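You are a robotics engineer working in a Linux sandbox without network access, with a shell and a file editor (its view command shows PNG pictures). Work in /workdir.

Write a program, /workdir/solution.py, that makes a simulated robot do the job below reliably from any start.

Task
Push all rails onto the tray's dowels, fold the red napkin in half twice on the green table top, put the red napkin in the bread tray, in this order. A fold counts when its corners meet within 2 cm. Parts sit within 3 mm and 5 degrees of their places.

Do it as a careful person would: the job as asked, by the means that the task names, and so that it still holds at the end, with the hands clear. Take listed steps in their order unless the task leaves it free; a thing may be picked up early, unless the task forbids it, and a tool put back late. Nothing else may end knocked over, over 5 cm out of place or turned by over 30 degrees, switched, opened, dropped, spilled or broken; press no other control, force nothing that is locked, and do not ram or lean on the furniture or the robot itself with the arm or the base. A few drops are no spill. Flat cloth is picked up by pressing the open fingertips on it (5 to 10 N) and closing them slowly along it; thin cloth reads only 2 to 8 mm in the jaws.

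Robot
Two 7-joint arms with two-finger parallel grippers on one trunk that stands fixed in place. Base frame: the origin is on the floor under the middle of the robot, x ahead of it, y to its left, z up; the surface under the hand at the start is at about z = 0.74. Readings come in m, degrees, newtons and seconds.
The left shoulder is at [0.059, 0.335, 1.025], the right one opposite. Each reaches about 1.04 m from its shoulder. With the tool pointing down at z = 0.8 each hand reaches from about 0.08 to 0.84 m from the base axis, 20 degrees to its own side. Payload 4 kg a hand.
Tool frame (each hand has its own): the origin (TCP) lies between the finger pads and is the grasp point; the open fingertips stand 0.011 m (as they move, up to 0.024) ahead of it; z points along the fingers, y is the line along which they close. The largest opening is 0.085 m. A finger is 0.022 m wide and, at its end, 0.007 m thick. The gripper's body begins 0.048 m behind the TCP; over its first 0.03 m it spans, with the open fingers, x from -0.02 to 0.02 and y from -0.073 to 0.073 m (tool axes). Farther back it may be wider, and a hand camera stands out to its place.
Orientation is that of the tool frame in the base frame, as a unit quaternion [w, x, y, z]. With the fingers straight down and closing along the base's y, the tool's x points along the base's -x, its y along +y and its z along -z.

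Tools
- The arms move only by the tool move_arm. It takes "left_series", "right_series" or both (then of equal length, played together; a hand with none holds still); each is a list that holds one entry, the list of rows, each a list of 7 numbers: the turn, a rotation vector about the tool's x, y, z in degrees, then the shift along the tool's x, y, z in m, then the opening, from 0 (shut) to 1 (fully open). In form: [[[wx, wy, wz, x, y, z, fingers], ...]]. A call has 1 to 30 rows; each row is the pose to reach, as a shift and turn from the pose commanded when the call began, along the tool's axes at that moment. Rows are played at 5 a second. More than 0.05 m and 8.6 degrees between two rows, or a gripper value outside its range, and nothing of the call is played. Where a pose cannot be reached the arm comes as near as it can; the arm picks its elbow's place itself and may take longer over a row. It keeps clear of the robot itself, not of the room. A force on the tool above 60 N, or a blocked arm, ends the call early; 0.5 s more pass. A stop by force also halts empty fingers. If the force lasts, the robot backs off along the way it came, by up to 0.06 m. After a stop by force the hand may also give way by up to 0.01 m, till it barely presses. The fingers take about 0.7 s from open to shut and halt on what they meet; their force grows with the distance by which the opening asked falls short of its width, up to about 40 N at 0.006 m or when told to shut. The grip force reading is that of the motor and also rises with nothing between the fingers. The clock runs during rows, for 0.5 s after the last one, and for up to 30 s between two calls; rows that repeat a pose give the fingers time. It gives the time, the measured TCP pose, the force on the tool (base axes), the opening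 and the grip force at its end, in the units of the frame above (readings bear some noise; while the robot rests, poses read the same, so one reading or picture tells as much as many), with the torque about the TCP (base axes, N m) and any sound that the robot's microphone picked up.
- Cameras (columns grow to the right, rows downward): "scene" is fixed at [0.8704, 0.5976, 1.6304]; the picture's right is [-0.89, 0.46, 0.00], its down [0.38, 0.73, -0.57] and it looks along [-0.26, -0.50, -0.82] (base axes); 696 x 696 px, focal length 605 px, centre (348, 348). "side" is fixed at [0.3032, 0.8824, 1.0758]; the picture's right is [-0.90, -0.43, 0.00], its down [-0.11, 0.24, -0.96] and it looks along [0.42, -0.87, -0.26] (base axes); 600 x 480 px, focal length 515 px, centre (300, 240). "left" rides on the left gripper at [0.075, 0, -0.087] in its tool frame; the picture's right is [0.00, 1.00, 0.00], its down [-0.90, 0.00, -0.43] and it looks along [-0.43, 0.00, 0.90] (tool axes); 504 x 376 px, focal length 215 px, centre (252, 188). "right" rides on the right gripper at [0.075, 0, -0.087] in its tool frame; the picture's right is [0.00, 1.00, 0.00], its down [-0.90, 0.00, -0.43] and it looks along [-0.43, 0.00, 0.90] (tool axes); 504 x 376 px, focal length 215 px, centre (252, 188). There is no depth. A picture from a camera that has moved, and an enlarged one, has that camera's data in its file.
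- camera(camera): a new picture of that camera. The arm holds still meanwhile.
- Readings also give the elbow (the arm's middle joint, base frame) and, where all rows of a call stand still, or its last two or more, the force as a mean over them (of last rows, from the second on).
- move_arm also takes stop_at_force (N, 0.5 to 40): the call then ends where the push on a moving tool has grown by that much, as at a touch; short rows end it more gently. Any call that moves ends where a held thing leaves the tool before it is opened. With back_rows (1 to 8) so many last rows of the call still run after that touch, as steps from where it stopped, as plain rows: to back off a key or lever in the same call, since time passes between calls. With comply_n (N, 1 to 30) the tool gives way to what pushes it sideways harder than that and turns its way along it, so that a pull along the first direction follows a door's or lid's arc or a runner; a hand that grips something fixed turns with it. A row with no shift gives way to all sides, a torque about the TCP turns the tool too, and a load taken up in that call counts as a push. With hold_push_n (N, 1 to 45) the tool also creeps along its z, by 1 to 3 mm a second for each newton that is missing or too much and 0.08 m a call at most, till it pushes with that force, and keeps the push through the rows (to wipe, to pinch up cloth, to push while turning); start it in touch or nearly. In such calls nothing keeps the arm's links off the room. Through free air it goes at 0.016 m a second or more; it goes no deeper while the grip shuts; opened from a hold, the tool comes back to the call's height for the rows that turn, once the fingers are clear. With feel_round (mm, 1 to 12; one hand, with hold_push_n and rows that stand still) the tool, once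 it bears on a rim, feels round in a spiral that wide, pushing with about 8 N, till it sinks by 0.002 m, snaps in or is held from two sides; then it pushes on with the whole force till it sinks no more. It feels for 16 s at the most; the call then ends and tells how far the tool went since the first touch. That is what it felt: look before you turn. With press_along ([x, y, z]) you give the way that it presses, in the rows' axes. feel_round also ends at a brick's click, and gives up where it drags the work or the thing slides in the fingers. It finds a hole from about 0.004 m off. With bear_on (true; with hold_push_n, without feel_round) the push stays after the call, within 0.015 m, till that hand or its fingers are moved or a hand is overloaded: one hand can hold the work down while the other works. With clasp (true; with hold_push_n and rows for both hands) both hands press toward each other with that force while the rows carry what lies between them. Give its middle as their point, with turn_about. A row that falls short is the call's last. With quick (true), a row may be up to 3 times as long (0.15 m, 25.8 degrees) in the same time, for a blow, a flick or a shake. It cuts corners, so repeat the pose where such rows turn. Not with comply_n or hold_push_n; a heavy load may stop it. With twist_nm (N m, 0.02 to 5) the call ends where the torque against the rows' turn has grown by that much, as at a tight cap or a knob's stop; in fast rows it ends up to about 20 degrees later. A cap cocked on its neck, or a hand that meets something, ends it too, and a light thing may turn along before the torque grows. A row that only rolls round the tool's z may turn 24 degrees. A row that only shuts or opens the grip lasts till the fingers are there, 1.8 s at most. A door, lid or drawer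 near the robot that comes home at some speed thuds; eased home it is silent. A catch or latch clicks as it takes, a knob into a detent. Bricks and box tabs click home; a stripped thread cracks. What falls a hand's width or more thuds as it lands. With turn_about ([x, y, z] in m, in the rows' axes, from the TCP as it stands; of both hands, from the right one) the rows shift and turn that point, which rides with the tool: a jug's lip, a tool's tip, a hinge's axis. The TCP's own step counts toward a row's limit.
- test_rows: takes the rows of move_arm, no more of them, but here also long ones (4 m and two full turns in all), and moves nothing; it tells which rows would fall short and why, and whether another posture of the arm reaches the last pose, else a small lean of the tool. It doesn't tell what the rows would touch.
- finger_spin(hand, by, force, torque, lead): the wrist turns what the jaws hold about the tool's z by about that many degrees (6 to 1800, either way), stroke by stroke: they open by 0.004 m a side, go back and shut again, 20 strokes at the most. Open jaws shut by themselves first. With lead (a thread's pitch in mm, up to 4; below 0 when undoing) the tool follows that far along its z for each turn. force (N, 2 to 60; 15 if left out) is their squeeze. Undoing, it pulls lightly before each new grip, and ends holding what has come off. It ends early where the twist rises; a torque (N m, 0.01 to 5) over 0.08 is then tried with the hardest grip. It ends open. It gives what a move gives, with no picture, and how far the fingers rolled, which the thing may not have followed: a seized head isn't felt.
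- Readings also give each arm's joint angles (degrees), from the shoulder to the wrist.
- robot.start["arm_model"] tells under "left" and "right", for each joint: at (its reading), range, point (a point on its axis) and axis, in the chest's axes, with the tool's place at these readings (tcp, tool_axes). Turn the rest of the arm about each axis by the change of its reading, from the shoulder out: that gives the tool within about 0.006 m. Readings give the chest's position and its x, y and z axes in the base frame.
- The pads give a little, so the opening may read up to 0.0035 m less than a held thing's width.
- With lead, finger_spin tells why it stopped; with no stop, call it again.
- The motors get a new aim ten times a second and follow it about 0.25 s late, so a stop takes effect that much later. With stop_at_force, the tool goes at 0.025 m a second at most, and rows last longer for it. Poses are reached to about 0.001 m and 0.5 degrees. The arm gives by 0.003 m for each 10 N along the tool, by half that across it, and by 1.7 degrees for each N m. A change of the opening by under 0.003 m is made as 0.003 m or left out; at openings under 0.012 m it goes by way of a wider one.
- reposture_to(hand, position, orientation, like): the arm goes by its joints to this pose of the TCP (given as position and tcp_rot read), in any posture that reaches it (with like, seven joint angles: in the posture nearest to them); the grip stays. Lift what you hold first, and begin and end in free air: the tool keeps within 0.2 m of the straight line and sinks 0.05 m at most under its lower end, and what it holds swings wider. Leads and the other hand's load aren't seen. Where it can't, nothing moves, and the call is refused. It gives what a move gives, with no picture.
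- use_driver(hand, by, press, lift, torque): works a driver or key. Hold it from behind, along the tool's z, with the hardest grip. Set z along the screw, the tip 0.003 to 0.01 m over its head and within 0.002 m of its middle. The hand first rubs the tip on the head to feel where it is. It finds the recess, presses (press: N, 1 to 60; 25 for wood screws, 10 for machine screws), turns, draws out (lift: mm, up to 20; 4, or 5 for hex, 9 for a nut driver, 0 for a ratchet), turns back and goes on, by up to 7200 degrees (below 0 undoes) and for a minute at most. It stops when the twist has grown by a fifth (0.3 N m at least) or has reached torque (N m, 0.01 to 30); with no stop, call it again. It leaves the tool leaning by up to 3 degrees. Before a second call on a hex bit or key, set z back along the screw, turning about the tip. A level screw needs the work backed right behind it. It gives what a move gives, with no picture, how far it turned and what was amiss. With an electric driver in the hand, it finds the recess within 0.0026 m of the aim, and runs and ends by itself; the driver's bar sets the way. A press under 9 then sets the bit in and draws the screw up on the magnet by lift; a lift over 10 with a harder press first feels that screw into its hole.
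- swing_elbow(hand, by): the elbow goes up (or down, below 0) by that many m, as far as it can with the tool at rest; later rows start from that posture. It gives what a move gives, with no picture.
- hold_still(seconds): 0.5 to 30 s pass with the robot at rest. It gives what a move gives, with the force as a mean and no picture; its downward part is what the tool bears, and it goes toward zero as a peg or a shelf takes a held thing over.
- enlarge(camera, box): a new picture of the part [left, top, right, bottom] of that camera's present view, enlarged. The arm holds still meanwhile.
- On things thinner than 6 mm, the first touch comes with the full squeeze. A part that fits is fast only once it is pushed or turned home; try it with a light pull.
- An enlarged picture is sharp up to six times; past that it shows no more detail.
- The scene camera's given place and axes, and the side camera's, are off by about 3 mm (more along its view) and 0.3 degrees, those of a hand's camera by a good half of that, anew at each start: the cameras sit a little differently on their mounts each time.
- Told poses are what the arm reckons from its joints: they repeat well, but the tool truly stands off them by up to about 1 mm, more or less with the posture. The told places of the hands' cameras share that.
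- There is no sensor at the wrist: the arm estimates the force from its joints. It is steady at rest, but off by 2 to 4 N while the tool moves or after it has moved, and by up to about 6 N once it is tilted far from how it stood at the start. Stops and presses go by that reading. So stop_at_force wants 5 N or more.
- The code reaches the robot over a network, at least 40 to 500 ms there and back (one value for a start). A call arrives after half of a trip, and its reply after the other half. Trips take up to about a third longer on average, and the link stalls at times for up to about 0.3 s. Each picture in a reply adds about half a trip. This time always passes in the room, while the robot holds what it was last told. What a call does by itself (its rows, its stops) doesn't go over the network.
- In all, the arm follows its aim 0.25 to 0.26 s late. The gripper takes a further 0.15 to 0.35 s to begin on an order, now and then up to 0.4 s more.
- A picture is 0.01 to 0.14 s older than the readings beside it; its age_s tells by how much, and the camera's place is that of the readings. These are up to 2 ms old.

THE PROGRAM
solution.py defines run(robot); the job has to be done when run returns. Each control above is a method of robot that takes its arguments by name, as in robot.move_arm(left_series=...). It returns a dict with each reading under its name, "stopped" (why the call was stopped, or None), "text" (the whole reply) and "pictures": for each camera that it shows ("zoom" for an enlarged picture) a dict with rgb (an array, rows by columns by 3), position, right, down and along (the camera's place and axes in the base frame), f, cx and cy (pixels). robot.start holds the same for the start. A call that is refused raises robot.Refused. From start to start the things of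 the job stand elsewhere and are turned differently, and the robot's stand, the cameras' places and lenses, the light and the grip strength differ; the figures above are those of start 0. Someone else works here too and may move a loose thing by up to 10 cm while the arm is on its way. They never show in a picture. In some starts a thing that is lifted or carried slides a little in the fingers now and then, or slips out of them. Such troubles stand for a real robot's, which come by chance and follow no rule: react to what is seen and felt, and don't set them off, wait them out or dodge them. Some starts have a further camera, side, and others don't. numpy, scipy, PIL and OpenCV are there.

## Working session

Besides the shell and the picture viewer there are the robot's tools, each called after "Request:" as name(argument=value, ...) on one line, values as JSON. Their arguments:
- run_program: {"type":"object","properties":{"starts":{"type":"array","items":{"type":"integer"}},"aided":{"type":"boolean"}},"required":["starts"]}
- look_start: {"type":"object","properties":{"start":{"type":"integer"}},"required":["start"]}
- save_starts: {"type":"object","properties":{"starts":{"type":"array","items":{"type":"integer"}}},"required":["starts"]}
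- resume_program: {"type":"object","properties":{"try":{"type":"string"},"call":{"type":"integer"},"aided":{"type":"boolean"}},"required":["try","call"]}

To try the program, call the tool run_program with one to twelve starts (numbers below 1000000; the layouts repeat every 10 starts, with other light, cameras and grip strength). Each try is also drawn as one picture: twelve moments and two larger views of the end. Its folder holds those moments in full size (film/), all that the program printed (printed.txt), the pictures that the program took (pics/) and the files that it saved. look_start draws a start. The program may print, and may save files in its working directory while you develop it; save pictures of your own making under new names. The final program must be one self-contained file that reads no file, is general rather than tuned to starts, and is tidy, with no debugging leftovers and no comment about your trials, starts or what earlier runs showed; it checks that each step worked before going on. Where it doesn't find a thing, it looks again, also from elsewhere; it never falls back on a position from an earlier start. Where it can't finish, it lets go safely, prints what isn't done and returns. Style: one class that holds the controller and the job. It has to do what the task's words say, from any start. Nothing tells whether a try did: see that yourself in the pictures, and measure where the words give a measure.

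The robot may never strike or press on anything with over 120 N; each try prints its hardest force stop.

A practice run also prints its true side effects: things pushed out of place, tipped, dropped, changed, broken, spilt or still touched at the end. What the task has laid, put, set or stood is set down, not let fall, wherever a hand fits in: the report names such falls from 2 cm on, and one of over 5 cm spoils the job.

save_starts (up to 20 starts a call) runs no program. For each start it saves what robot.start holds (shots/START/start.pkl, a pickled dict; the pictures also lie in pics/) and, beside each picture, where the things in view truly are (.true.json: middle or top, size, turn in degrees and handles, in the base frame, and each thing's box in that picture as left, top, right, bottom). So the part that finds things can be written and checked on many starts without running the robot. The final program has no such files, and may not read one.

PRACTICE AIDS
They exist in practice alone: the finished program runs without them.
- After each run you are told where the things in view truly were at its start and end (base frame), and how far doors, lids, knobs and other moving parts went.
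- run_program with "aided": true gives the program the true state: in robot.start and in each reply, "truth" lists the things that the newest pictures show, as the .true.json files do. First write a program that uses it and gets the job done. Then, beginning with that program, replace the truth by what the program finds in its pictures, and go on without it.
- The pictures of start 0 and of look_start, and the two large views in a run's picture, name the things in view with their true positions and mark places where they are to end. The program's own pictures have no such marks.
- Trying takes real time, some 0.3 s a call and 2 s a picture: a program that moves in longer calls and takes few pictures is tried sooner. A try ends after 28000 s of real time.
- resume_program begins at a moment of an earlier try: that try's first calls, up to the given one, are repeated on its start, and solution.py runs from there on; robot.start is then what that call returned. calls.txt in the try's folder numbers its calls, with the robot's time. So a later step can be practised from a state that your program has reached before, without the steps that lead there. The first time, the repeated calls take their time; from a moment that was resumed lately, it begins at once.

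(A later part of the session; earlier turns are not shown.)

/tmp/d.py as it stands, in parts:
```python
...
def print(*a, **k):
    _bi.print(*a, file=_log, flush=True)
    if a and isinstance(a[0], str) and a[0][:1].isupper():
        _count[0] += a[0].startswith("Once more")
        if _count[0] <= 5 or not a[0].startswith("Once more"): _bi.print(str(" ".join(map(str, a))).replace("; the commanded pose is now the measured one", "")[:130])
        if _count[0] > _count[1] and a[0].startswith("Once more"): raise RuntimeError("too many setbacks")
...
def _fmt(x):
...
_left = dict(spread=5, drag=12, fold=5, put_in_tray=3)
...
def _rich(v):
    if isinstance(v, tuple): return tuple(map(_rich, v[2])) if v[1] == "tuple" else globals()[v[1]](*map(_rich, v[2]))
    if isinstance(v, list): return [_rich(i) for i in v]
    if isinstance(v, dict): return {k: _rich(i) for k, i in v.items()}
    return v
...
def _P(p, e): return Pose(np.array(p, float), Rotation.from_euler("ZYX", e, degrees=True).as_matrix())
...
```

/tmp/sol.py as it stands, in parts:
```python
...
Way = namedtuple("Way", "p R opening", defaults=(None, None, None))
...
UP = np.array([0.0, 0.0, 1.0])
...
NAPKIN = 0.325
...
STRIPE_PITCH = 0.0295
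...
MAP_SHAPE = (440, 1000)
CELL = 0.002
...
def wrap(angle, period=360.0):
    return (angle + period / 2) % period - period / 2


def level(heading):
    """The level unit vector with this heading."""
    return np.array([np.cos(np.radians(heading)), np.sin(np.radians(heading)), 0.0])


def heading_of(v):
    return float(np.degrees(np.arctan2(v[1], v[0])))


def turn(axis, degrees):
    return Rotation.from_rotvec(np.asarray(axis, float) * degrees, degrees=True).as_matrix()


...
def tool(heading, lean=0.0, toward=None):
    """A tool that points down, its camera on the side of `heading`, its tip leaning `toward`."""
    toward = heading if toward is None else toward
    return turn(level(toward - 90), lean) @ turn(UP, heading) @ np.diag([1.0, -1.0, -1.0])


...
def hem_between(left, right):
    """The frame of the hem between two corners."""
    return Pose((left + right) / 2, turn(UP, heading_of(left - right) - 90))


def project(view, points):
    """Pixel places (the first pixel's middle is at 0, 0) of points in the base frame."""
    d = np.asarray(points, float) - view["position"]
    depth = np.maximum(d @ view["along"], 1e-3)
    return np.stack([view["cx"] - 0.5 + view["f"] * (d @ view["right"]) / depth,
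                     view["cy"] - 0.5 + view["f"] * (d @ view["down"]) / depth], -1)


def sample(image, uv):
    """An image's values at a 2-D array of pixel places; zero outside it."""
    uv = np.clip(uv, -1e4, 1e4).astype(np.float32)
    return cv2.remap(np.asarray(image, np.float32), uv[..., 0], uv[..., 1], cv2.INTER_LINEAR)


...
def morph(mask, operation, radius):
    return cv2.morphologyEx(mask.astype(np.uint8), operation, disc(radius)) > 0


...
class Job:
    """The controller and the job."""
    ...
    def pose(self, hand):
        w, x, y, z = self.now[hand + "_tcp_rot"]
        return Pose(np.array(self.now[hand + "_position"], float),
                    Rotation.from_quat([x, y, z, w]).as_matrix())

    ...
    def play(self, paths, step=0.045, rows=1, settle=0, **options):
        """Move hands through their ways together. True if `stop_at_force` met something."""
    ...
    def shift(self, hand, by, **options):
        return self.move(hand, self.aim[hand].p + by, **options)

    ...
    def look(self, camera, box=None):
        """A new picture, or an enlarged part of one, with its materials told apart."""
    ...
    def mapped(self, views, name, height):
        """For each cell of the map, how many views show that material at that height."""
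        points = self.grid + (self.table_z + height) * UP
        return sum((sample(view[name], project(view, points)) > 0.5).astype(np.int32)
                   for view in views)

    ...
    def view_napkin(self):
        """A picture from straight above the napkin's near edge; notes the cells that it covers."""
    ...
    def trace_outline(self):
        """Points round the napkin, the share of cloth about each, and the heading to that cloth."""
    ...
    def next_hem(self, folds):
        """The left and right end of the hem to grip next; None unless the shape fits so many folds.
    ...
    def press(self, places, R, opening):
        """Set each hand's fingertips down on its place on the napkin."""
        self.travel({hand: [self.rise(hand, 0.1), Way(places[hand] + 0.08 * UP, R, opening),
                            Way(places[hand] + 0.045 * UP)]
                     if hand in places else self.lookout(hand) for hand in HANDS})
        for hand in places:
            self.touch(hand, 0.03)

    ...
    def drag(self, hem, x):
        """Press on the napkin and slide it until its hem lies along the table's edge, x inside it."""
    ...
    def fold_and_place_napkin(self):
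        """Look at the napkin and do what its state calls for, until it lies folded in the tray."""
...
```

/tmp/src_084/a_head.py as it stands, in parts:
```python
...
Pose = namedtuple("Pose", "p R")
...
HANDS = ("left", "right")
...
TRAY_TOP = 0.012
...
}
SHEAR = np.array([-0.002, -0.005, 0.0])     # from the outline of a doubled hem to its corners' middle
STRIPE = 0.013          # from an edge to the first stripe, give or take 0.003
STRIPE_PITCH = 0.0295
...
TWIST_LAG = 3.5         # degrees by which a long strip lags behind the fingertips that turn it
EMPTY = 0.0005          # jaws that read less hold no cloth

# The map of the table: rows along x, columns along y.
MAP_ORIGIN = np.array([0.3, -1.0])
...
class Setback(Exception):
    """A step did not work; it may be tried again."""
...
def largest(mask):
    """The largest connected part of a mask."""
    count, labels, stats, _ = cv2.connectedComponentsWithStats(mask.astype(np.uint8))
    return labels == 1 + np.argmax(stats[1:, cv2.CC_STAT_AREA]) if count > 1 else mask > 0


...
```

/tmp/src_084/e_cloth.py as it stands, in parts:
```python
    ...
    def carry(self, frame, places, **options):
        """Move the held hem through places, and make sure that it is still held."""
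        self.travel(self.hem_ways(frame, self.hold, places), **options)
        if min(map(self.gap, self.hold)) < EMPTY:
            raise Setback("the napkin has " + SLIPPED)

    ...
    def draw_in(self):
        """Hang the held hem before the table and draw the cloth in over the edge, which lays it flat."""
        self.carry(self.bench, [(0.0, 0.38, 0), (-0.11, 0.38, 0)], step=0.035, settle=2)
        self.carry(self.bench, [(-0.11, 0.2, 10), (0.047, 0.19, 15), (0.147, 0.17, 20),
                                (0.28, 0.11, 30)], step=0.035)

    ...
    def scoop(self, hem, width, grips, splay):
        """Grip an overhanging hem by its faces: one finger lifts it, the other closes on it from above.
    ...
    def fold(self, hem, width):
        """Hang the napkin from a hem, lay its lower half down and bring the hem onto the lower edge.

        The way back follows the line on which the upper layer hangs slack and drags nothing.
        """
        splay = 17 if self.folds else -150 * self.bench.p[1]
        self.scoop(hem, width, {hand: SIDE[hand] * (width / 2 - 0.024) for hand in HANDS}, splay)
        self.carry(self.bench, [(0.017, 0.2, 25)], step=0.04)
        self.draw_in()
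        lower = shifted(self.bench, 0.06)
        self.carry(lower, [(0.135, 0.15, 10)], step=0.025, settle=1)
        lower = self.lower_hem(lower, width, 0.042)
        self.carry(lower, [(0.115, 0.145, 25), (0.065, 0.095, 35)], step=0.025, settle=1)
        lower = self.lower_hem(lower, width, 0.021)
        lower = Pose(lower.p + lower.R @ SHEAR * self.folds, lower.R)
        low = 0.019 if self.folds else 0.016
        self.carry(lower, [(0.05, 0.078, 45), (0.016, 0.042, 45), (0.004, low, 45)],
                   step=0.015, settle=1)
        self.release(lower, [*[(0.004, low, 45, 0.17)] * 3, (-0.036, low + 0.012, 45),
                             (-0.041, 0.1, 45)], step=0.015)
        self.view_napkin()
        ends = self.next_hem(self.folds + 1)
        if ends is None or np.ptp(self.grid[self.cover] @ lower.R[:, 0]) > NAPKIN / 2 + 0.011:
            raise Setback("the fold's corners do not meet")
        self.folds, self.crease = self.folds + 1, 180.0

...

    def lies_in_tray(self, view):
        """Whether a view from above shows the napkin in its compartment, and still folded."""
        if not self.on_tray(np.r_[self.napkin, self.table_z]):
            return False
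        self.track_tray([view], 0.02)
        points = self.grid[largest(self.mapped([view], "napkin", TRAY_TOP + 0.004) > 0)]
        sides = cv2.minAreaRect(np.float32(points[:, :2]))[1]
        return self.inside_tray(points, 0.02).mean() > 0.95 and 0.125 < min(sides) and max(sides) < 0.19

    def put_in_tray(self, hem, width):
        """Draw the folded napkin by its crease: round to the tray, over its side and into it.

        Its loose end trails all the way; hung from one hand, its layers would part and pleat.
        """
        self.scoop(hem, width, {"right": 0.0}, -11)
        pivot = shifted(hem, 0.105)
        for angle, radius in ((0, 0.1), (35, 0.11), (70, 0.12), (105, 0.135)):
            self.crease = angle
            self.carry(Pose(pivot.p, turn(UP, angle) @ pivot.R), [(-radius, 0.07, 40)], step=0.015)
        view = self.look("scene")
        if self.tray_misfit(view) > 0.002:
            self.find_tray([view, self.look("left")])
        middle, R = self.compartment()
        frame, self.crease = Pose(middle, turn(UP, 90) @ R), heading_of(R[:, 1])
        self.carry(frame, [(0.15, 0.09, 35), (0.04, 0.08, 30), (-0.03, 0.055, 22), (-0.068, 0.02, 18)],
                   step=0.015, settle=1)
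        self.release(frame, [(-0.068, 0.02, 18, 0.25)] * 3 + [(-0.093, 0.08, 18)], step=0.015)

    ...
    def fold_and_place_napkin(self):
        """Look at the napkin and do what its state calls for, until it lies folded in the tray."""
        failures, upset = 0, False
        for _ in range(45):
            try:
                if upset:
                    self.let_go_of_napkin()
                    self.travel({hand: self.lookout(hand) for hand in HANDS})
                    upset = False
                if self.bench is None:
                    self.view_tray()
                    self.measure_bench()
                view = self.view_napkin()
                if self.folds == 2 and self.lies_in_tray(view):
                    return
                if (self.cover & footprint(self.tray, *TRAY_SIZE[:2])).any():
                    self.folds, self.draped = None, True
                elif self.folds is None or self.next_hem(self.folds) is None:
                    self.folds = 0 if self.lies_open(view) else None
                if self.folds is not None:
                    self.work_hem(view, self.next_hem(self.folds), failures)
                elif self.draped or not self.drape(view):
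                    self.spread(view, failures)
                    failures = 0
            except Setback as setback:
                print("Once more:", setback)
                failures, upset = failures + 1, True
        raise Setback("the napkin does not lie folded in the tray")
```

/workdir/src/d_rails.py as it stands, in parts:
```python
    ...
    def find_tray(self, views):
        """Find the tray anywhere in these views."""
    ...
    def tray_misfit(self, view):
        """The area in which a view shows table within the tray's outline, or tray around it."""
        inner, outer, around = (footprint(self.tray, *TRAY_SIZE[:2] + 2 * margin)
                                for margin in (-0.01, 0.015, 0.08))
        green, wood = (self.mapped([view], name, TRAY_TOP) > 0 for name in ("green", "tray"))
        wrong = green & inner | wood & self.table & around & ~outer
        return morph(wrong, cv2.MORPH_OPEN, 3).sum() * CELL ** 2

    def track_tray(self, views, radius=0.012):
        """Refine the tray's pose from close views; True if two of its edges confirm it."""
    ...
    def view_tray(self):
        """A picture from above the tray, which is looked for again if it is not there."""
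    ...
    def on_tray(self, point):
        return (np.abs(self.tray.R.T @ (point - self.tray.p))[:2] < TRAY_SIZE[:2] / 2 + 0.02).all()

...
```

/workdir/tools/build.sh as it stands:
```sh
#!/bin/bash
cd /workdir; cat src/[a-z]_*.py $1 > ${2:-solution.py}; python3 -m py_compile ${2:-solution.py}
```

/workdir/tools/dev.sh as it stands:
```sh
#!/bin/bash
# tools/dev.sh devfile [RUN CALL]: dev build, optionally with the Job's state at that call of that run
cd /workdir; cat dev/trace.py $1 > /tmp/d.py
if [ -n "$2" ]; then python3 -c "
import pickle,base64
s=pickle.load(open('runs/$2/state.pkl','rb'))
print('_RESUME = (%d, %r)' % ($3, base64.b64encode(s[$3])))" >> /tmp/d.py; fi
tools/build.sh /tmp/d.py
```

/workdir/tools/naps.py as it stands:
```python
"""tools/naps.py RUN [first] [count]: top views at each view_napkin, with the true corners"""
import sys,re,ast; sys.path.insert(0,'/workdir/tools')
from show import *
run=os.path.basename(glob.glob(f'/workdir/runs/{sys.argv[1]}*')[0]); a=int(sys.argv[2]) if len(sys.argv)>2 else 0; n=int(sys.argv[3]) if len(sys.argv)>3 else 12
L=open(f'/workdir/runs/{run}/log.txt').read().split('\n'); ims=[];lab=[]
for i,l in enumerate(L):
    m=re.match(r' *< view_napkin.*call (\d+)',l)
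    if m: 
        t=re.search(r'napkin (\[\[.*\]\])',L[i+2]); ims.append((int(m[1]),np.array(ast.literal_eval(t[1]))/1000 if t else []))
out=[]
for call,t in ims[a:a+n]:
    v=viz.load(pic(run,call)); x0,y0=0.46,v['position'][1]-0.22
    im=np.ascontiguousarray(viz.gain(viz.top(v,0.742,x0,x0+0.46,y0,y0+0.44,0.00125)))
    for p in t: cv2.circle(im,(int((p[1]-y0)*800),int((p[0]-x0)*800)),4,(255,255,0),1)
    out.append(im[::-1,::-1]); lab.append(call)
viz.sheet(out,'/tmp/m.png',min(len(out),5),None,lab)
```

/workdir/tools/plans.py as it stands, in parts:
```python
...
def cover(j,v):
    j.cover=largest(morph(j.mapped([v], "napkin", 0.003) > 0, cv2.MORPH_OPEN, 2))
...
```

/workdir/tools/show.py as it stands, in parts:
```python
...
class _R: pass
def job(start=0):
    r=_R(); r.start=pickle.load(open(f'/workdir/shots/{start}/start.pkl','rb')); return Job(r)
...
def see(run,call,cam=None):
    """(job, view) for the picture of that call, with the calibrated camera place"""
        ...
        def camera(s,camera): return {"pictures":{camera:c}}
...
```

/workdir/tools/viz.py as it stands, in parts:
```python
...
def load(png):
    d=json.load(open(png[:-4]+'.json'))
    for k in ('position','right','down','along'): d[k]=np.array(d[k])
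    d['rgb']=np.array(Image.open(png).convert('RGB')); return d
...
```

```bash
cd /workdir; python3 - <<'E'
p='src/e_cloth.py'; s=open(p).read()
def rep(a,b):
    global s
    assert s.count(a)==1,(s.count(a),a); s=s.replace(a,b)
rep('''        lower = Pose(lower.p + lower.R @ SHEAR * self.folds, lower.R)
''','')
rep('''    def lies_in_tray(self, view):
        """Whether a view from above shows the napkin in its compartment, and still folded."""
        if not self.on_tray(np.r_[self.napkin, self.table_z]):
            return False
        self.track_tray([view], 0.02)
        points = self.grid[largest(self.mapped([view], "napkin", TRAY_TOP + 0.004) > 0)]
        sides = cv2.minAreaRect(np.float32(points[:, :2]))[1]
''','''    def lies_in_tray(self):
        """Whether a view from above the tray shows the napkin in its compartment, and still folded."""
        if not self.on_tray(np.r_[self.napkin, self.table_z]):
            return False
        points = self.grid[largest(self.mapped([self.view_tray()], "napkin", TRAY_TOP + 0.004) > 0)]
        if len(points) < 1000:
            return False
        sides = cv2.minAreaRect(np.float32(points[:, :2]))[1]
''')
rep('''        self.scoop(hem, width, {"right": 0.0}, -11)
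''','''        self.view_tray()
        self.scoop(hem, width, {"right": 0.0}, -11)
''')
rep('''        view = self.look("scene")
        if self.tray_misfit(view) > 0.002:
            self.find_tray([view, self.look("left")])
''','')
rep('self.lies_in_tray(view):','self.lies_in_tray():')
rep('''        self.carry(self.bench, [(0.017, 0.2, 25)], step=0.04)
        self.draw_in()
''','''        bunched = max(map(self.gap, HANDS)) > BUNCHED
        self.carry(self.bench, [(0.017, 0.2, 25)], step=0.04)
        if bunched:
            raise Setback("the hem is bunched in the jaws")
        self.draw_in()
''')
open(p,'w').write(s)
p='src/a_head.py'; s=open(p).read()
rep('''SHEAR = np.array([-0.002, -0.005, 0.0])     # from the outline of a doubled hem to its corners' middle
''','')
rep('''EMPTY = 0.0005          # jaws that read less hold no cloth
''','''EMPTY = 0.0005          # jaws that read less hold no cloth
BUNCHED = 0.004         # jaws that read more hold more than a flat hem
''')
open(p,'w').write(s)
E
sed -n 120,160p dev/trace.py; cat dev/k8.py; sed -n 240,256p runs/084_start123/calls.txt
```

```text
def run(robot):
    job = Job(_Spy(robot)); job.robot.job = job
    if _RESUME:
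        job.robot.n = _RESUME[0]
        vars(job).update(_rich(_pk.loads(_zl.decompress(_b64.b64decode(_RESUME[1])))))
    try:
        _main(job)
    except Exception:
        print("Crash", _tb.format_exc()[-140:]); _tb.print_exc(file=_log)
    _states[job.robot.n] = _snap(job); _pk.dump(_states, open("state.pkl", "wb"))
    print("END call", job.robot.n, "t", job.robot.t)
def _main(job):
    job.run()
_AFTER["calibrate"] = lambda self, pad, r, hand: print(pad, "mount", hand, self.mount[hand].p * 1000, self.calibrated)
_misfit = Job.tray_misfit
def _misfit2(self, view):
    r = _misfit(self, view)
    if view["camera"] == "scene" or r > 0.001: print("      misfit", view["camera"], "%.4f" % r)
    return r
Job.tray_misfit = _misfit2
_release = Job.release
def _release2(self, *a, **k):
    _release(self, *a, **k)
    if self.folds == 2: print("      elbow", self.now["right_elbow"], self.now["right_joint angles"], self.now["right_ft_force"])
Job.release = _release2
def _main(job):
    job.fold_and_place_napkin()
    job.confirm_rails()
    job.clear_hands()
240 383.0 s camera
241 385.7 s move_arm
242 389.2 s move_arm
243 393.1 s move_arm
244 393.2 s camera
245 394.6 s move_arm
246 394.7 s camera
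247 397.7 s move_arm
248 400.0 s move_arm
249 406.6 s move_arm
250 407.7 s move_arm
251 410.6 s move_arm
252 410.7 s camera
253 413.3 s move_arm
254 415.6 s move_arm
255 417.5 s move_arm
256 418.5 s move_arm
```

```bash
cd /workdir; cat > dev/t0.py <<'E'
_play = Job.play
def _play2(self, *a, **k):
    r = _play(self, *a, **k)
    for h in HANDS:
        if self.pose(h).p[2] < 0.8: print("F", h, "z %.1f aim %.1f" % ((self.pose(h).p[2] - .74) * 1000, (self.aim[h].p[2] - .74) * 1000), self.now[h + "_ft_force"], self.now[h + "_ft_torque"], _fmt(self.pose(h)))
    return r
Job.play = _play2
def _show(job):
    job.view_napkin()
    c = np.array([t for t in job.robot.truth if "own_corners" in t][0]["own_corners"]); d = np.linalg.norm(c[:, None] - c, axis=-1) * 1000
    print("Pairs", np.sort(d[np.triu_indices(4, 1)]).astype(int), "hem", _fmt(hem_between(*job.next_hem(1))))
def _main(job):
    job.drag(_P([0.6385, -0.1605, 0.74], [90, 0, 0]), 0.035)
    _show(job)
E
tools/dev.sh dev/t0.py 084_start123 246
```

```text
(no output)
```

Request:
resume_program(try="084_start123", call=246, aided=true)

```text
start 123: the program ran to its end; ended at 411 s after 6 calls; force stops 0; side effects: none; picture: runs/086_start123/film.png
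truly, at the start (base frame, m): short tray rail middle [0.714, 0.057, 0.755], turned 26.0 degrees; short tray rail middle [0.641, 0.372, 0.755], turned -151.0 degrees; short tray rail middle [0.694, 0.165, 0.755], turned 12.0 degrees; long tray rail middle [0.701, 0.235, 0.755], turned -4.0 degrees; long tray rail middle [0.726, 0.281, 0.755], turned -1.0 degrees; red napkin middle [0.696, -0.13, 0.758], its own corners [[0.727, -0.105, 0.741], [0.767, -0.167, 0.759], [0.688, -0.264, 0.741], [0.616, -0.038, 0.741]], 32% lying open; bread tray inside top [0.675, -0.465, 0.752], turned -90.0 degrees; bread tray middle [0.71, -0.465, 0.758], turned -90.0 degrees
truly, at the end (base frame, m): short tray rail middle [0.869, -0.478, 0.767], turned -93.0 degrees; short tray rail middle [0.557, -0.466, 0.767], turned 88.0 degrees; short tray rail middle [0.798, -0.475, 0.767], turned -93.0 degrees; long tray rail middle [0.708, -0.597, 0.767], turned -2.0 degrees; long tray rail middle [0.719, -0.346, 0.767], turned -2.0 degrees; red napkin middle [0.694, 0.002, 0.741], its own corners [[0.853, 0.086, 0.743], [0.532, 0.074, 0.743], [0.529, 0.075, 0.742], [0.852, 0.086, 0.741]], 50% lying open; green table top top [0.77, -0.13, 0.74], turned -90.0 degrees; bread tray inside top [0.678, -0.47, 0.752], turned -92.0 degrees
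F right z 45.0 aim 45.0 [-0.3, 2.6, 1.1] [-0.21, 0.06, -0.21] P([0.639  0.0017 0.785 ]|[  47.  -10. -180.])
F right z 14.3 aim 14.3 [1.3, 0.7, 3.2] [-0.01, 0.26, -0.02] P([0.6392 0.0022 0.7543]|[ 47.  -10.  179.9])
F right z 14.0 aim 12.3 [1.1, 0.4, 4.5] [0.02, 0.16, -0.19] P([ 0.6985 -0.0022  0.754 ]|[ -46.9  -10.  -179.9])
Pairs [  2   3 320 321 323 324] hem P([ 0.5326 -0.0073  0.74  ]|[2.6 0.  0. ])
END call 252 t 410.5
```

```bash
cd /workdir; cat > /tmp/t6.py <<'E'
import sys; sys.path.insert(0,'/workdir/tools')
from show import *
for d in sorted(glob.glob('/workdir/runs/08[14]_*')):
    run=os.path.basename(d); S=pickle.load(open(d+'/state.pkl','rb')); L=open(d+'/log.txt').read().split('\n'); out=[]
    for i,l in enumerate(L):
        if l.startswith('> drag'):
            ang=float(re.search(r'\|\[ *(-?[\d.]+)',l)[1]); t=[x for x in L[i:i+8] if 'touch' in x]
            zs=[]
            for x in t:
                c=int(re.search(r'\[(\d+)\]',x)[1]); st=sol._rich(pickle.loads(zlib.decompress(S[c]))); h=re.search(r'\((\w+) hand',x)[1]
                zs.append('%s%.1f'%(h[0],(st['aim'][h].p[2]-.74)*1000))
            nxt=next((x for x in L[i+1:i+16] if x.startswith('> ')),''); m=re.search(r'\|\[ *(-?[\d.]+)',nxt)
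            pr=next((x for x in L[i+1:i+16] if 'pairs' in x),''); p=re.search(r'pairs \[ *(.*)\]',pr)
            p=[int(v) for v in p[1].split()] if p else [0]
            if st['folds']: out.append('f%d %4.0f %s ->%5s %2d'%(st['folds'],ang,'/'.join(zs),m[1] if m else '',max([v for v in p if v<100],default=0)))
    print(run[4:],*out,sep=' | ')
E
python3 /tmp/t6.py
```

```text
start100 | f1   90 r14.3 ->  4.5  7 | f1    4 r14.3 ->  2.2  7 | f2  173 r15.0 ->  1.6  7 | f2    2 r15.2 ->   0.  6
start101 | f1   90 r13.7 ->  4.7  3 | f1    5 r14.4 ->  2.5  4 | f2  174 r15.0 ->  2.6  7 | f2    3 r15.2 ->  -0.  6
start102 | f1   90 r14.2 ->   0.  8 | f1    0 r14.1 -> -0.4  8 | f2  176 r15.1 ->  1.9  6 | f2    2 r14.5 ->   0.  5
start103 | f1   89 r13.8 ->  0.4  3 | f1    0 r14.2 ->   0.  3 | f2  172 r14.7 ->  1.3  7 | f2    1 r14.6 ->   0.  5
start104 | f1   88 r13.9 ->   0.  3 | f1    0 r13.9 -> -0.4  5 | f2  177 r14.5 ->  3.5 13 | f2    4 r14.6 ->  -1. 12
start105 | f1   90 r13.6 ->  4.3  5 | f1    4 r14.1 -> -1.6  5 | f2  178 r15.0 ->  3.4 10 | f2    3 r15.0 ->   0. 10
start106 | f1   89 r14.0 ->  4.1  6 | f1    4 r14.1 ->   2.  6 | f2  176 r14.9 ->  1.4  7 | f2    1 r14.8 ->       0
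start107 | f1   90 r13.7 ->  3.7  7 | f1    4 r13.8 ->  0.9  6 | f1    1 r13.9 ->   0.  7 | f1    0 r14.0 -> -0.8  6 | f2  180 r14.7 ->  4.4  6 | f2    4 r14.6 ->   0.  5
start108 | f1   88 r13.5 ->  2.1  3 | f1    2 r13.5 ->  0.4  3 | f2  175 r14.3 ->  2.2  8 | f2    2 r14.8 -> -0.8  8
start109 | f1   90 r14.0 -> -0.4  4 | f1   -0 r13.8 -> -0.5  6 | f2  176 r14.9 ->   0.  5 | f2    0 r14.9 ->   0.  5
start114 | f1   90 r14.0 ->  0.9  5 | f1    1 r13.9 ->  0.6  4 | f2  177 r14.6 ->  1.7  6 | f2    2 r14.4 -> -1.8  6
start116 | f1   89 r15.0 -> -0.4  3 | f1   -0 r14.7 ->   0.  3 | f2  175 r15.4 ->   0.  6 | f2    0 r15.3 ->       0
start120 | f1   90 r13.3 ->  1.6  4 | f1    2 r14.2 ->   0.  4 | f2  176 r14.8 ->  3.5  7 | f2    4 r14.7 ->   0.  7
start121 | f1   90 r13.5 ->  9.2  4 | f1    9 r13.4 ->  4.1  4 | f2  170 r14.4 ->  2.2  7 | f2    2 r14.5 ->   0.  7
start122 | f1   90 r14.0 ->  3.9  5 | f1    4 r13.7 ->  1.6  5 | f2  176 r15.6 ->  1.8  9 | f2    2 r14.9 ->   0. 10
start123 | f1   90 r14.1 -> 15.6 25 | f1   16 r14.0 ->  5.9 31 | f1    6 r13.9 ->  1.7 30 | f1   -1 r14.3 ->      38 | f1   90 r14.0 ->  3.7  4 | f1    4 r14.1 ->  0.5  7 | f2 -178 r15.0 -> -2.5 12 | f2   -2 r14.6 ->   0. 13
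start124 | f1   92 r14.0 ->  1.8  7 | f1    2 r13.4 -> -0.5  7 | f2  176 r14.6 ->  1.7  8 | f2    2 r14.5 ->  -0.  7
start125 | f1   90 r13.7 ->  6.3  5 | f1    6 r13.8 ->  2.6  6 | f2  176 r14.8 ->   1.  9 | f2    1 r14.5 ->  -1.  9
start126 | f1   89 r13.3 ->  3.8  4 | f1    4 r13.2 ->  1.3  4 | f2  177 r13.9 ->  1.8 11 | f2    2 r14.0 ->  -0. 11
start127 | f1   90 r13.4 ->  2.6  4 | f1    3 r13.5 ->  0.4  4 | f2  177 r14.4 ->   2.  6 | f2    2 r14.1 ->   0.  6
start128 | f1   90 r14.8 ->  1.7  2 | f1    2 r14.5 ->   0.  2 | f2  174 r15.3 ->  1.7  8 | f2    2 r15.3 -> -1.1  7
start129 | f1   92 r13.8 ->  4.5  4 | f1    4 r13.6 ->  1.9  7 | f2  176 r14.9 ->   3.  4 | f2    3 r14.7 ->   0.  5
start134 | f1   90 r13.2 ->  0.4  6 | f1    0 r13.1 ->   0.  4 | f2  178 r13.9 ->  1.4 12 | f2    1 r13.7 ->   0. 11
start136 | f1   88 r13.3 ->  0.4  4 | f1    0 r13.0 ->   0.  3 | f2  173 r13.4 -> -0.6 11 | f2   -1 r14.0 -> -0.9 10
```

```bash
cd /workdir; cat > dev/t1.py <<'E'
def _corners(job):
    job.robot.camera(camera="scene")
    return np.array([t for t in job.robot.truth if "own_corners" in t][0]["own_corners"])
def _state(c):
    d = np.linalg.norm(c[:, None] - c, axis=-1); k = np.argsort(d[0])
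    a, b = c[k[:2]].mean(0), c[k[2:]].mean(0)
    return wrap(heading_of(a - b), 360), 1000 * d[k[0], k[1]], 1000 * d[k[2], k[3]]
def _turn(job, centre, angle, depth, per_row, opening):
    R = tool(-angle / 2, 10); h = "right"
    job.press({h: centre}, R, opening)
    z0 = job.aim[h].p[2]; p = job.aim[h].p - depth * UP
    job.play({h: [Way(p)] + [Way(p, turn(UP, part) @ R) for part in np.linspace(0, angle, int(abs(angle) / per_row) + 2)[1:]]}, step=0.015, settle=1)
    f = job.now[h + "_ft_force"]; z1 = job.pose(h).p[2]
    job.shift(h, 0.07 * UP)
    return "z %.1f %.1f f %.1f" % ((z0 - .74) * 1000, (z1 - .74) * 1000, f[2])
def _main(job):
    centre = np.array([0.639, 0.0, 0.74]); sign = -1
    before = _state(_corners(job))
    for rep in range(2):
        for depth, per_row, opening in ((0.002, 8, 1.0), (0.004, 8, 1.0), (0.002, 4, 1.0), (0.001, 8, 1.0)):
            for _ in range(2):
                note = _turn(job, centre, 90 * sign, depth, per_row, opening)
                after = _state(_corners(job))
                print("Turn", depth, per_row, sign, note, "lag %.1f pairs %.0f %.0f" % (90 - sign * wrap(after[0] - before[0]), *after[1:]))
                before, sign = after, -sign
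                if max(after[1:]) > 20: return
E
tools/dev.sh dev/t1.py 084_start123 246
```

```text
(no output)
```

Request:
resume_program(try="084_start123", call=246, aided=true)

```text
start 123: the program ran to its end; ended at 569 s after 81 calls; force stops 0; side effects: none; picture: runs/087_start123/film.png
truly, at the start (base frame, m): short tray rail middle [0.714, 0.057, 0.755], turned 26.0 degrees; short tray rail middle [0.641, 0.372, 0.755], turned -151.0 degrees; short tray rail middle [0.694, 0.165, 0.755], turned 12.0 degrees; long tray rail middle [0.701, 0.235, 0.755], turned -4.0 degrees; long tray rail middle [0.726, 0.281, 0.755], turned -1.0 degrees; red napkin middle [0.696, -0.13, 0.758], its own corners [[0.727, -0.105, 0.741], [0.767, -0.167, 0.759], [0.688, -0.264, 0.741], [0.616, -0.038, 0.741]], 32% lying open; bread tray inside top [0.675, -0.465, 0.752], turned -90.0 degrees; bread tray middle [0.71, -0.465, 0.758], turned -90.0 degrees
truly, at the end (base frame, m): short tray rail middle [0.869, -0.478, 0.767], turned -93.0 degrees; short tray rail middle [0.557, -0.466, 0.767], turned 88.0 degrees; short tray rail middle [0.798, -0.475, 0.767], turned -93.0 degrees; long tray rail middle [0.708, -0.597, 0.767], turned -2.0 degrees; long tray rail middle [0.719, -0.346, 0.767], turned -2.0 degrees; red napkin middle [0.619, -0.013, 0.742], its own corners [[0.551, 0.153, 0.742], [0.532, -0.163, 0.743], [0.531, -0.169, 0.743], [0.551, 0.152, 0.741]], 50% lying open; green table top top [0.77, -0.13, 0.74], turned -90.0 degrees; bread tray inside top [0.678, -0.47, 0.752], turned -92.0 degrees
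Turn 0.002 8 -1 z 14.2 13.9 f 4.9 lag 4.4 pairs 3 6
Turn 0.002 8 1 z 14.1 13.9 f 4.4 lag 5.1 pairs 2 3
Turn 0.004 8 -1 z 14.4 14.0 f 7.2 lag 6.4 pairs 3 5
Turn 0.004 8 1 z 14.3 13.8 f 5.4 lag 6.5 pairs 2 4
Turn 0.002 4 -1 z 13.9 13.9 f 4.2 lag 15.7 pairs 2 9
Turn 0.002 4 1 z 14.0 13.6 f 4.0 lag 9.8 pairs 2 5
Turn 0.001 8 -1 z 14.0 13.9 f 2.2 lag 13.5 pairs 3 12
Turn 0.001 8 1 z 14.3 14.0 f 3.0 lag 7.8 pairs 3 8
Turn 0.002 8 -1 z 14.0 14.1 f 5.2 lag 16.9 pairs 3 13
Turn 0.002 8 1 z 14.2 13.9 f 3.1 lag 16.4 pairs 2 9
Turn 0.004 8 -1 z 14.1 14.1 f 3.8 lag 10.1 pairs 2 9
Turn 0.004 8 1 z 14.0 14.1 f 6.6 lag 11.2 pairs 1 7
Turn 0.002 4 -1 z 14.1 14.1 f 3.2 lag 8.6 pairs 2 9
Turn 0.002 4 1 z 14.1 13.9 f 4.2 lag 8.2 pairs 1 7
Turn 0.001 8 -1 z 13.9 13.9 f 4.6 lag 9.0 pairs 2 9
Turn 0.001 8 1 z 14.0 13.9 f 3.8 lag 22.8 pairs 1 6
END call 327 t 569.1
```

```bash
cd /workdir; tools/build.sh "" /tmp/sol.py; cat > /tmp/collect.py <<'E'
import sys; sys.path.insert(0,'/workdir/tools')
from show import *
import ast
out=[]
for d in sorted(glob.glob('/workdir/runs/0[5-8][0-9]_*')):
    run=os.path.basename(d)
    if int(run[:3])<52 or not os.path.exists(d+'/state.pkl') or not os.path.exists(d+'/log.txt'): continue
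    if int(run[:3]) not in (52,56,64,81,84): continue
    L=open(d+'/log.txt').read().split('\n')
    for i,l in enumerate(L):
        m=re.match(r' *< view_napkin.*call (\d+)',l)
        if not m or 'sides' not in L[i+1]: continue
        t=re.search(r'napkin (\[\[.*\]\])',L[i+2])
        if not t: continue
        c=np.array(ast.literal_eval(t[1]),float)/1000; call=int(m[1])
        try: j,v=see(run,call)
        except Exception as e: print(run,call,e); continue
        j.cover=largest(morph(j.mapped([v],'napkin',0.003)>0,cv2.MORPH_OPEN,2)&morph(j.table,cv2.MORPH_DILATE,25))
        area=j.cover.sum()*CELL**2/NAPKIN**2
        shape=[f for f in (1,2) if j.next_hem(f) is not None]
        if shape:
            keep={k:v[k] for k in ('position','right','down','along','f','cx','cy','napkin','gripper')}; keep['redness']=v['redness'].astype(np.float16)
            out.append((run,call,shape,c,np.packbits(j.cover),zlib.compress(pickle.dumps(keep),1)))
pickle.dump(out,open('/tmp/strips.pkl','wb')); print(len(out))
E
timeout 570 python3 /tmp/collect.py 2>&1 | tail -5; ls -la /tmp/strips.pkl
```

```text
465
-rw-r--r-- 1 agent agent 174276167 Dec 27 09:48 /tmp/strips.pkl
```

```bash
cd /workdir; cat > /tmp/t7.py <<'E'
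import sys; sys.path.insert(0,'/workdir/tools')
from show import *
np.set_printoptions(precision=2,suppress=True,linewidth=200)
j=job(0); rows=[]
def evenness(self, view):
    points = self.grid[morph(self.cover, cv2.MORPH_ERODE, 3)]
    white = -sample(view["redness"], project(view, points[None] + 0.744 * UP))[0]
    white = np.clip(white - np.median(white), 0, None); white -= white.mean()
    heading = cv2.minAreaRect(np.float32(self.grid[self.cover][:, :2]))[2]
    out=[]
    for axis in (0, 90):
        waves = np.array([level(heading + axis + a) / (STRIPE_PITCH * k) for a in np.arange(-6, 6.1, 1.5) for k in (0.94, 0.96, 0.98, 1.0, 1.02)])
        out.append(np.abs(white @ np.exp(2j * np.pi * points @ waves.T)).max() / np.abs(white).sum())
    return out
for run,call,shape,c,cover,blob in pickle.load(open('/tmp/strips.pkl','rb')):
    v=pickle.loads(zlib.decompress(blob)); j.cover=np.unpackbits(cover)[:440000].reshape(MAP_SHAPE)>0
    d=np.sort(np.linalg.norm(c[:,None]-c,axis=-1)[np.triu_indices(4,1)])*1000
    folds=2 if d[-1]<150 else 1
    if folds not in shape: continue
    pts=j.grid[j.cover][:,:2]; rect=cv2.minAreaRect(np.float32(pts)); box=np.c_[cv2.boxPoints(rect),np.full(4,.74)]
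    ring=j.trace_outline()[0]
    dist=np.array([1000*np.linalg.norm(ring-e,axis=1).min() for e in box])
    rows.append((folds,d[1] if folds==1 else d[-1],run,call,min(evenness(j,v)),len(pts)*CELL**2/np.prod(rect[1]),min(rect[1])*1000,max(rect[1])*1000,dist.max(),pts[:,0].min()))
pickle.dump(rows,open('/tmp/rows.pkl','wb'))
for f in (1,2):
    R=[r for r in rows if r[0]==f]; print('folds',f,len(R))
    good=np.array([r[4:9] for r in R if r[1]<14]); print(' good',len(good),'pct 0/2/10/50/90/98/100'); print(np.percentile(good,[0,2,10,50,90,98,100],axis=0).T)
    for r in sorted(R,key=lambda r:-r[1]):
        if r[1]>=14: print('  %3.0f %s %d even %.2f fill %.2f w %.0f l %.0f d %.0f x %.2f'%r[1:])
E
python3 /tmp/t7.py
```

```text
folds 1 234
 good 230 pct 0/2/10/50/90/98/100
[[  0.26   0.35   0.38   0.41   0.42   0.43   0.43]
 [  0.94   0.95   0.96   0.97   0.98   0.99   1.  ]
 [156.   158.   159.26 160.81 162.58 164.19 165.47]
 [284.65 290.22 322.85 325.46 328.29 329.6  330.15]
 [  4.47   4.47   5.66   7.21   9.36  13.19  17.15]]
   39 084_start123 287 even 0.40 fill 0.92 w 173 l 342 d 22 x 0.55
   31 084_start123 258 even 0.21 fill 0.94 w 165 l 327 d 13 x 0.52
   30 084_start123 264 even 0.21 fill 0.95 w 163 l 326 d 10 x 0.48
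   26 084_start123 252 even 0.21 fill 0.95 w 164 l 325 d 10 x 0.51
folds 2 231
 good 221 pct 0/2/10/50/90/98/100
[[  0.37   0.39   0.41   0.42   0.43   0.43   0.44]
 [  0.86   0.95   0.96   0.97   0.99   0.99   1.01]
 [158.   160.   161.11 163.9  169.48 171.13 171.98]
 [160.   162.   164.   165.77 171.13 174.05 174.96]
 [  4.27   4.47   5.33   6.56   8.49  15.39  34.93]]
   63 064_start64 313 even 0.41 fill 0.97 w 170 l 171 d 7 x 0.59
   28 056_start58 293 even 0.40 fill 0.97 w 171 l 171 d 8 x 0.59
   17 064_start94 316 even 0.43 fill 0.97 w 162 l 168 d 7 x 0.48
   16 064_start94 308 even 0.43 fill 0.95 w 165 l 169 d 8 x 0.56
   16 064_start94 310 even 0.43 fill 0.96 w 166 l 167 d 8 x 0.56
   14 064_start66 378 even 0.41 fill 0.97 w 171 l 174 d 9 x 0.59
   14 081_start104 264 even 0.41 fill 0.97 w 164 l 166 d 8 x 0.55
   14 081_start104 266 even 0.41 fill 0.97 w 164 l 167 d 7 x 0.55
   14 084_start122 316 even 0.43 fill 0.95 w 164 l 176 d 14 x 0.58
   14 056_start53 330 even 0.42 fill 0.98 w 165 l 167 d 9 x 0.49
```

```bash
cd /workdir; python3 - <<'E'
import pickle
for r in pickle.load(open('/tmp/rows.pkl','rb')):
    if r[1]<14 and (r[4]<0.37 or r[8]>11 or r[5]<0.95): print(r[0],'  %3.0f %s %d even %.2f fill %.2f w %.0f l %.0f d %.0f x %.2f'%r[1:])
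E
```

```text
2     5 052_start41 303 even 0.37 fill 0.86 w 160 l 170 d 35 x 0.60
2     8 052_start42 337 even 0.40 fill 0.90 w 170 l 170 d 33 x 0.60
2     5 052_start45 292 even 0.37 fill 0.91 w 168 l 169 d 23 x 0.59
2     9 052_start46 391 even 0.42 fill 0.94 w 170 l 174 d 21 x 0.60
2     8 052_start47 288 even 0.38 fill 0.92 w 164 l 172 d 19 x 0.60
1     7 056_start53 284 even 0.30 fill 0.96 w 162 l 328 d 8 x 0.52
1     9 056_start53 290 even 0.35 fill 0.96 w 163 l 328 d 15 x 0.48
1     8 056_start53 302 even 0.36 fill 0.97 w 162 l 329 d 10 x 0.49
1    10 056_start54 275 even 0.39 fill 0.95 w 161 l 328 d 17 x 0.48
1     5 056_start55 289 even 0.38 fill 0.94 w 165 l 290 d 14 x 0.48
1    14 064_start61 247 even 0.26 fill 0.97 w 160 l 323 d 9 x 0.52
1     9 064_start61 253 even 0.36 fill 0.97 w 160 l 322 d 9 x 0.48
1     8 064_start68 256 even 0.38 fill 0.94 w 161 l 328 d 14 x 0.48
1    10 064_start74 284 even 0.34 fill 0.95 w 164 l 326 d 11 x 0.53
1     9 064_start74 290 even 0.35 fill 0.94 w 164 l 327 d 14 x 0.48
1    10 064_start74 296 even 0.34 fill 0.95 w 163 l 326 d 13 x 0.54
1     4 084_start121 341 even 0.36 fill 0.97 w 160 l 323 d 8 x 0.52
1     4 084_start121 347 even 0.36 fill 0.96 w 161 l 322 d 8 x 0.48
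1     4 084_start123 407 even 0.39 fill 0.95 w 162 l 328 d 11 x 0.54
```

```bash
cd /workdir
cat > dev/t2.py <<'E'
_left.update(spread=3, drag=0)
def _main(job):
    job.folds, job.draped = None, True
    job.fold_and_place_napkin()
E
tools/dev.sh dev/t2.py 084_start123 246
```

```text
(no output)
```

Request:
resume_program(try="084_start123", call=246, aided=true)

```text
start 123: the program ran to its end; ended at 560 s after 66 calls; force stops 0; side effects: none; picture: runs/088_start123/film.png
truly, at the start (base frame, m): short tray rail middle [0.714, 0.057, 0.755], turned 26.0 degrees; short tray rail middle [0.641, 0.372, 0.755], turned -151.0 degrees; short tray rail middle [0.694, 0.165, 0.755], turned 12.0 degrees; long tray rail middle [0.701, 0.235, 0.755], turned -4.0 degrees; long tray rail middle [0.726, 0.281, 0.755], turned -1.0 degrees; red napkin middle [0.696, -0.13, 0.758], its own corners [[0.727, -0.105, 0.741], [0.767, -0.167, 0.759], [0.688, -0.264, 0.741], [0.616, -0.038, 0.741]], 32% lying open; bread tray inside top [0.675, -0.465, 0.752], turned -90.0 degrees; bread tray middle [0.71, -0.465, 0.758], turned -90.0 degrees
truly, at the end (base frame, m): short tray rail middle [0.869, -0.478, 0.767], turned -93.0 degrees; short tray rail middle [0.557, -0.466, 0.767], turned 88.0 degrees; short tray rail middle [0.798, -0.475, 0.767], turned -93.0 degrees; long tray rail middle [0.708, -0.597, 0.767], turned -2.0 degrees; long tray rail middle [0.719, -0.346, 0.767], turned -2.0 degrees; red napkin middle [0.846, -0.007, 0.753], its own corners [[0.738, 0.12, 0.745], [0.869, -0.149, 0.741], [0.85, -0.165, 0.746], [0.815, 0.125, 0.741]], 28% lying open; green table top top [0.77, -0.13, 0.74], turned -90.0 degrees;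 bread tray inside top [0.678, -0.47, 0.752], turned -92.0 degrees
Crash e RuntimeError("dev limit on " + name)
                        ^^^^^^^^^^^^^^^^^^^^^^^^^^^^^^^^^^^^^^^^^^
RuntimeError: dev 
END call 312 t 559.9
```

```bash
cd /workdir; grep -A1 "> pinch\|  gaps" runs/088*/log.txt | grep -v "swivel\|^--" | cut -c1-200; python3 tools/naps.py 088
```

```text
  > pinch ({left: ([0.559 0.16  0.742], -45.8192, 0.8678, 0.91011137), right: ([ 0.56  -0.162  0.742], 43.5263, 0.9634, 0.90472907)})  [call 248 t=396]
     gaps [0.0029, 0.0067] {left: P([0. 0. 0.]|[ 135.4    7.1 -172.9]), right: P([0. 0. 0.]|[-135.4    7.1  172.9])}
  > hang ()  [call 257 t=422]
  > pinch ({left: ([0.82  0.173 0.742], -53.3251, 0.8991, 0.6103014), right: ([ 0.805 -0.158  0.742], 48.9147, 0.8560, 0.72783166)})  [call 269 t=448]
     gaps [0.0019, 0.0035] {left: P([0. 0. 0.]|[ 135.4    7.1 -172.9]), right: P([0. 0. 0.]|[-135.4    7.1  172.9])}
  > hang ()  [call 278 t=476]
  > pinch ({left: ([0.808 0.166 0.74 ], -59.02043, 0.0000, 0.0000), right: ([ 0.816 -0.154  0.74 ], 52.710495, 0.0000, 0.0000)})  [call 290 t=503]
     gaps [0.0051, 0.0051] {left: P([0. 0. 0.]|[ 135.4    7.1 -172.9]), right: P([0. 0. 0.]|[-135.4    7.1  172.9])}
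  > hang ()  [call 299 t=532]
```

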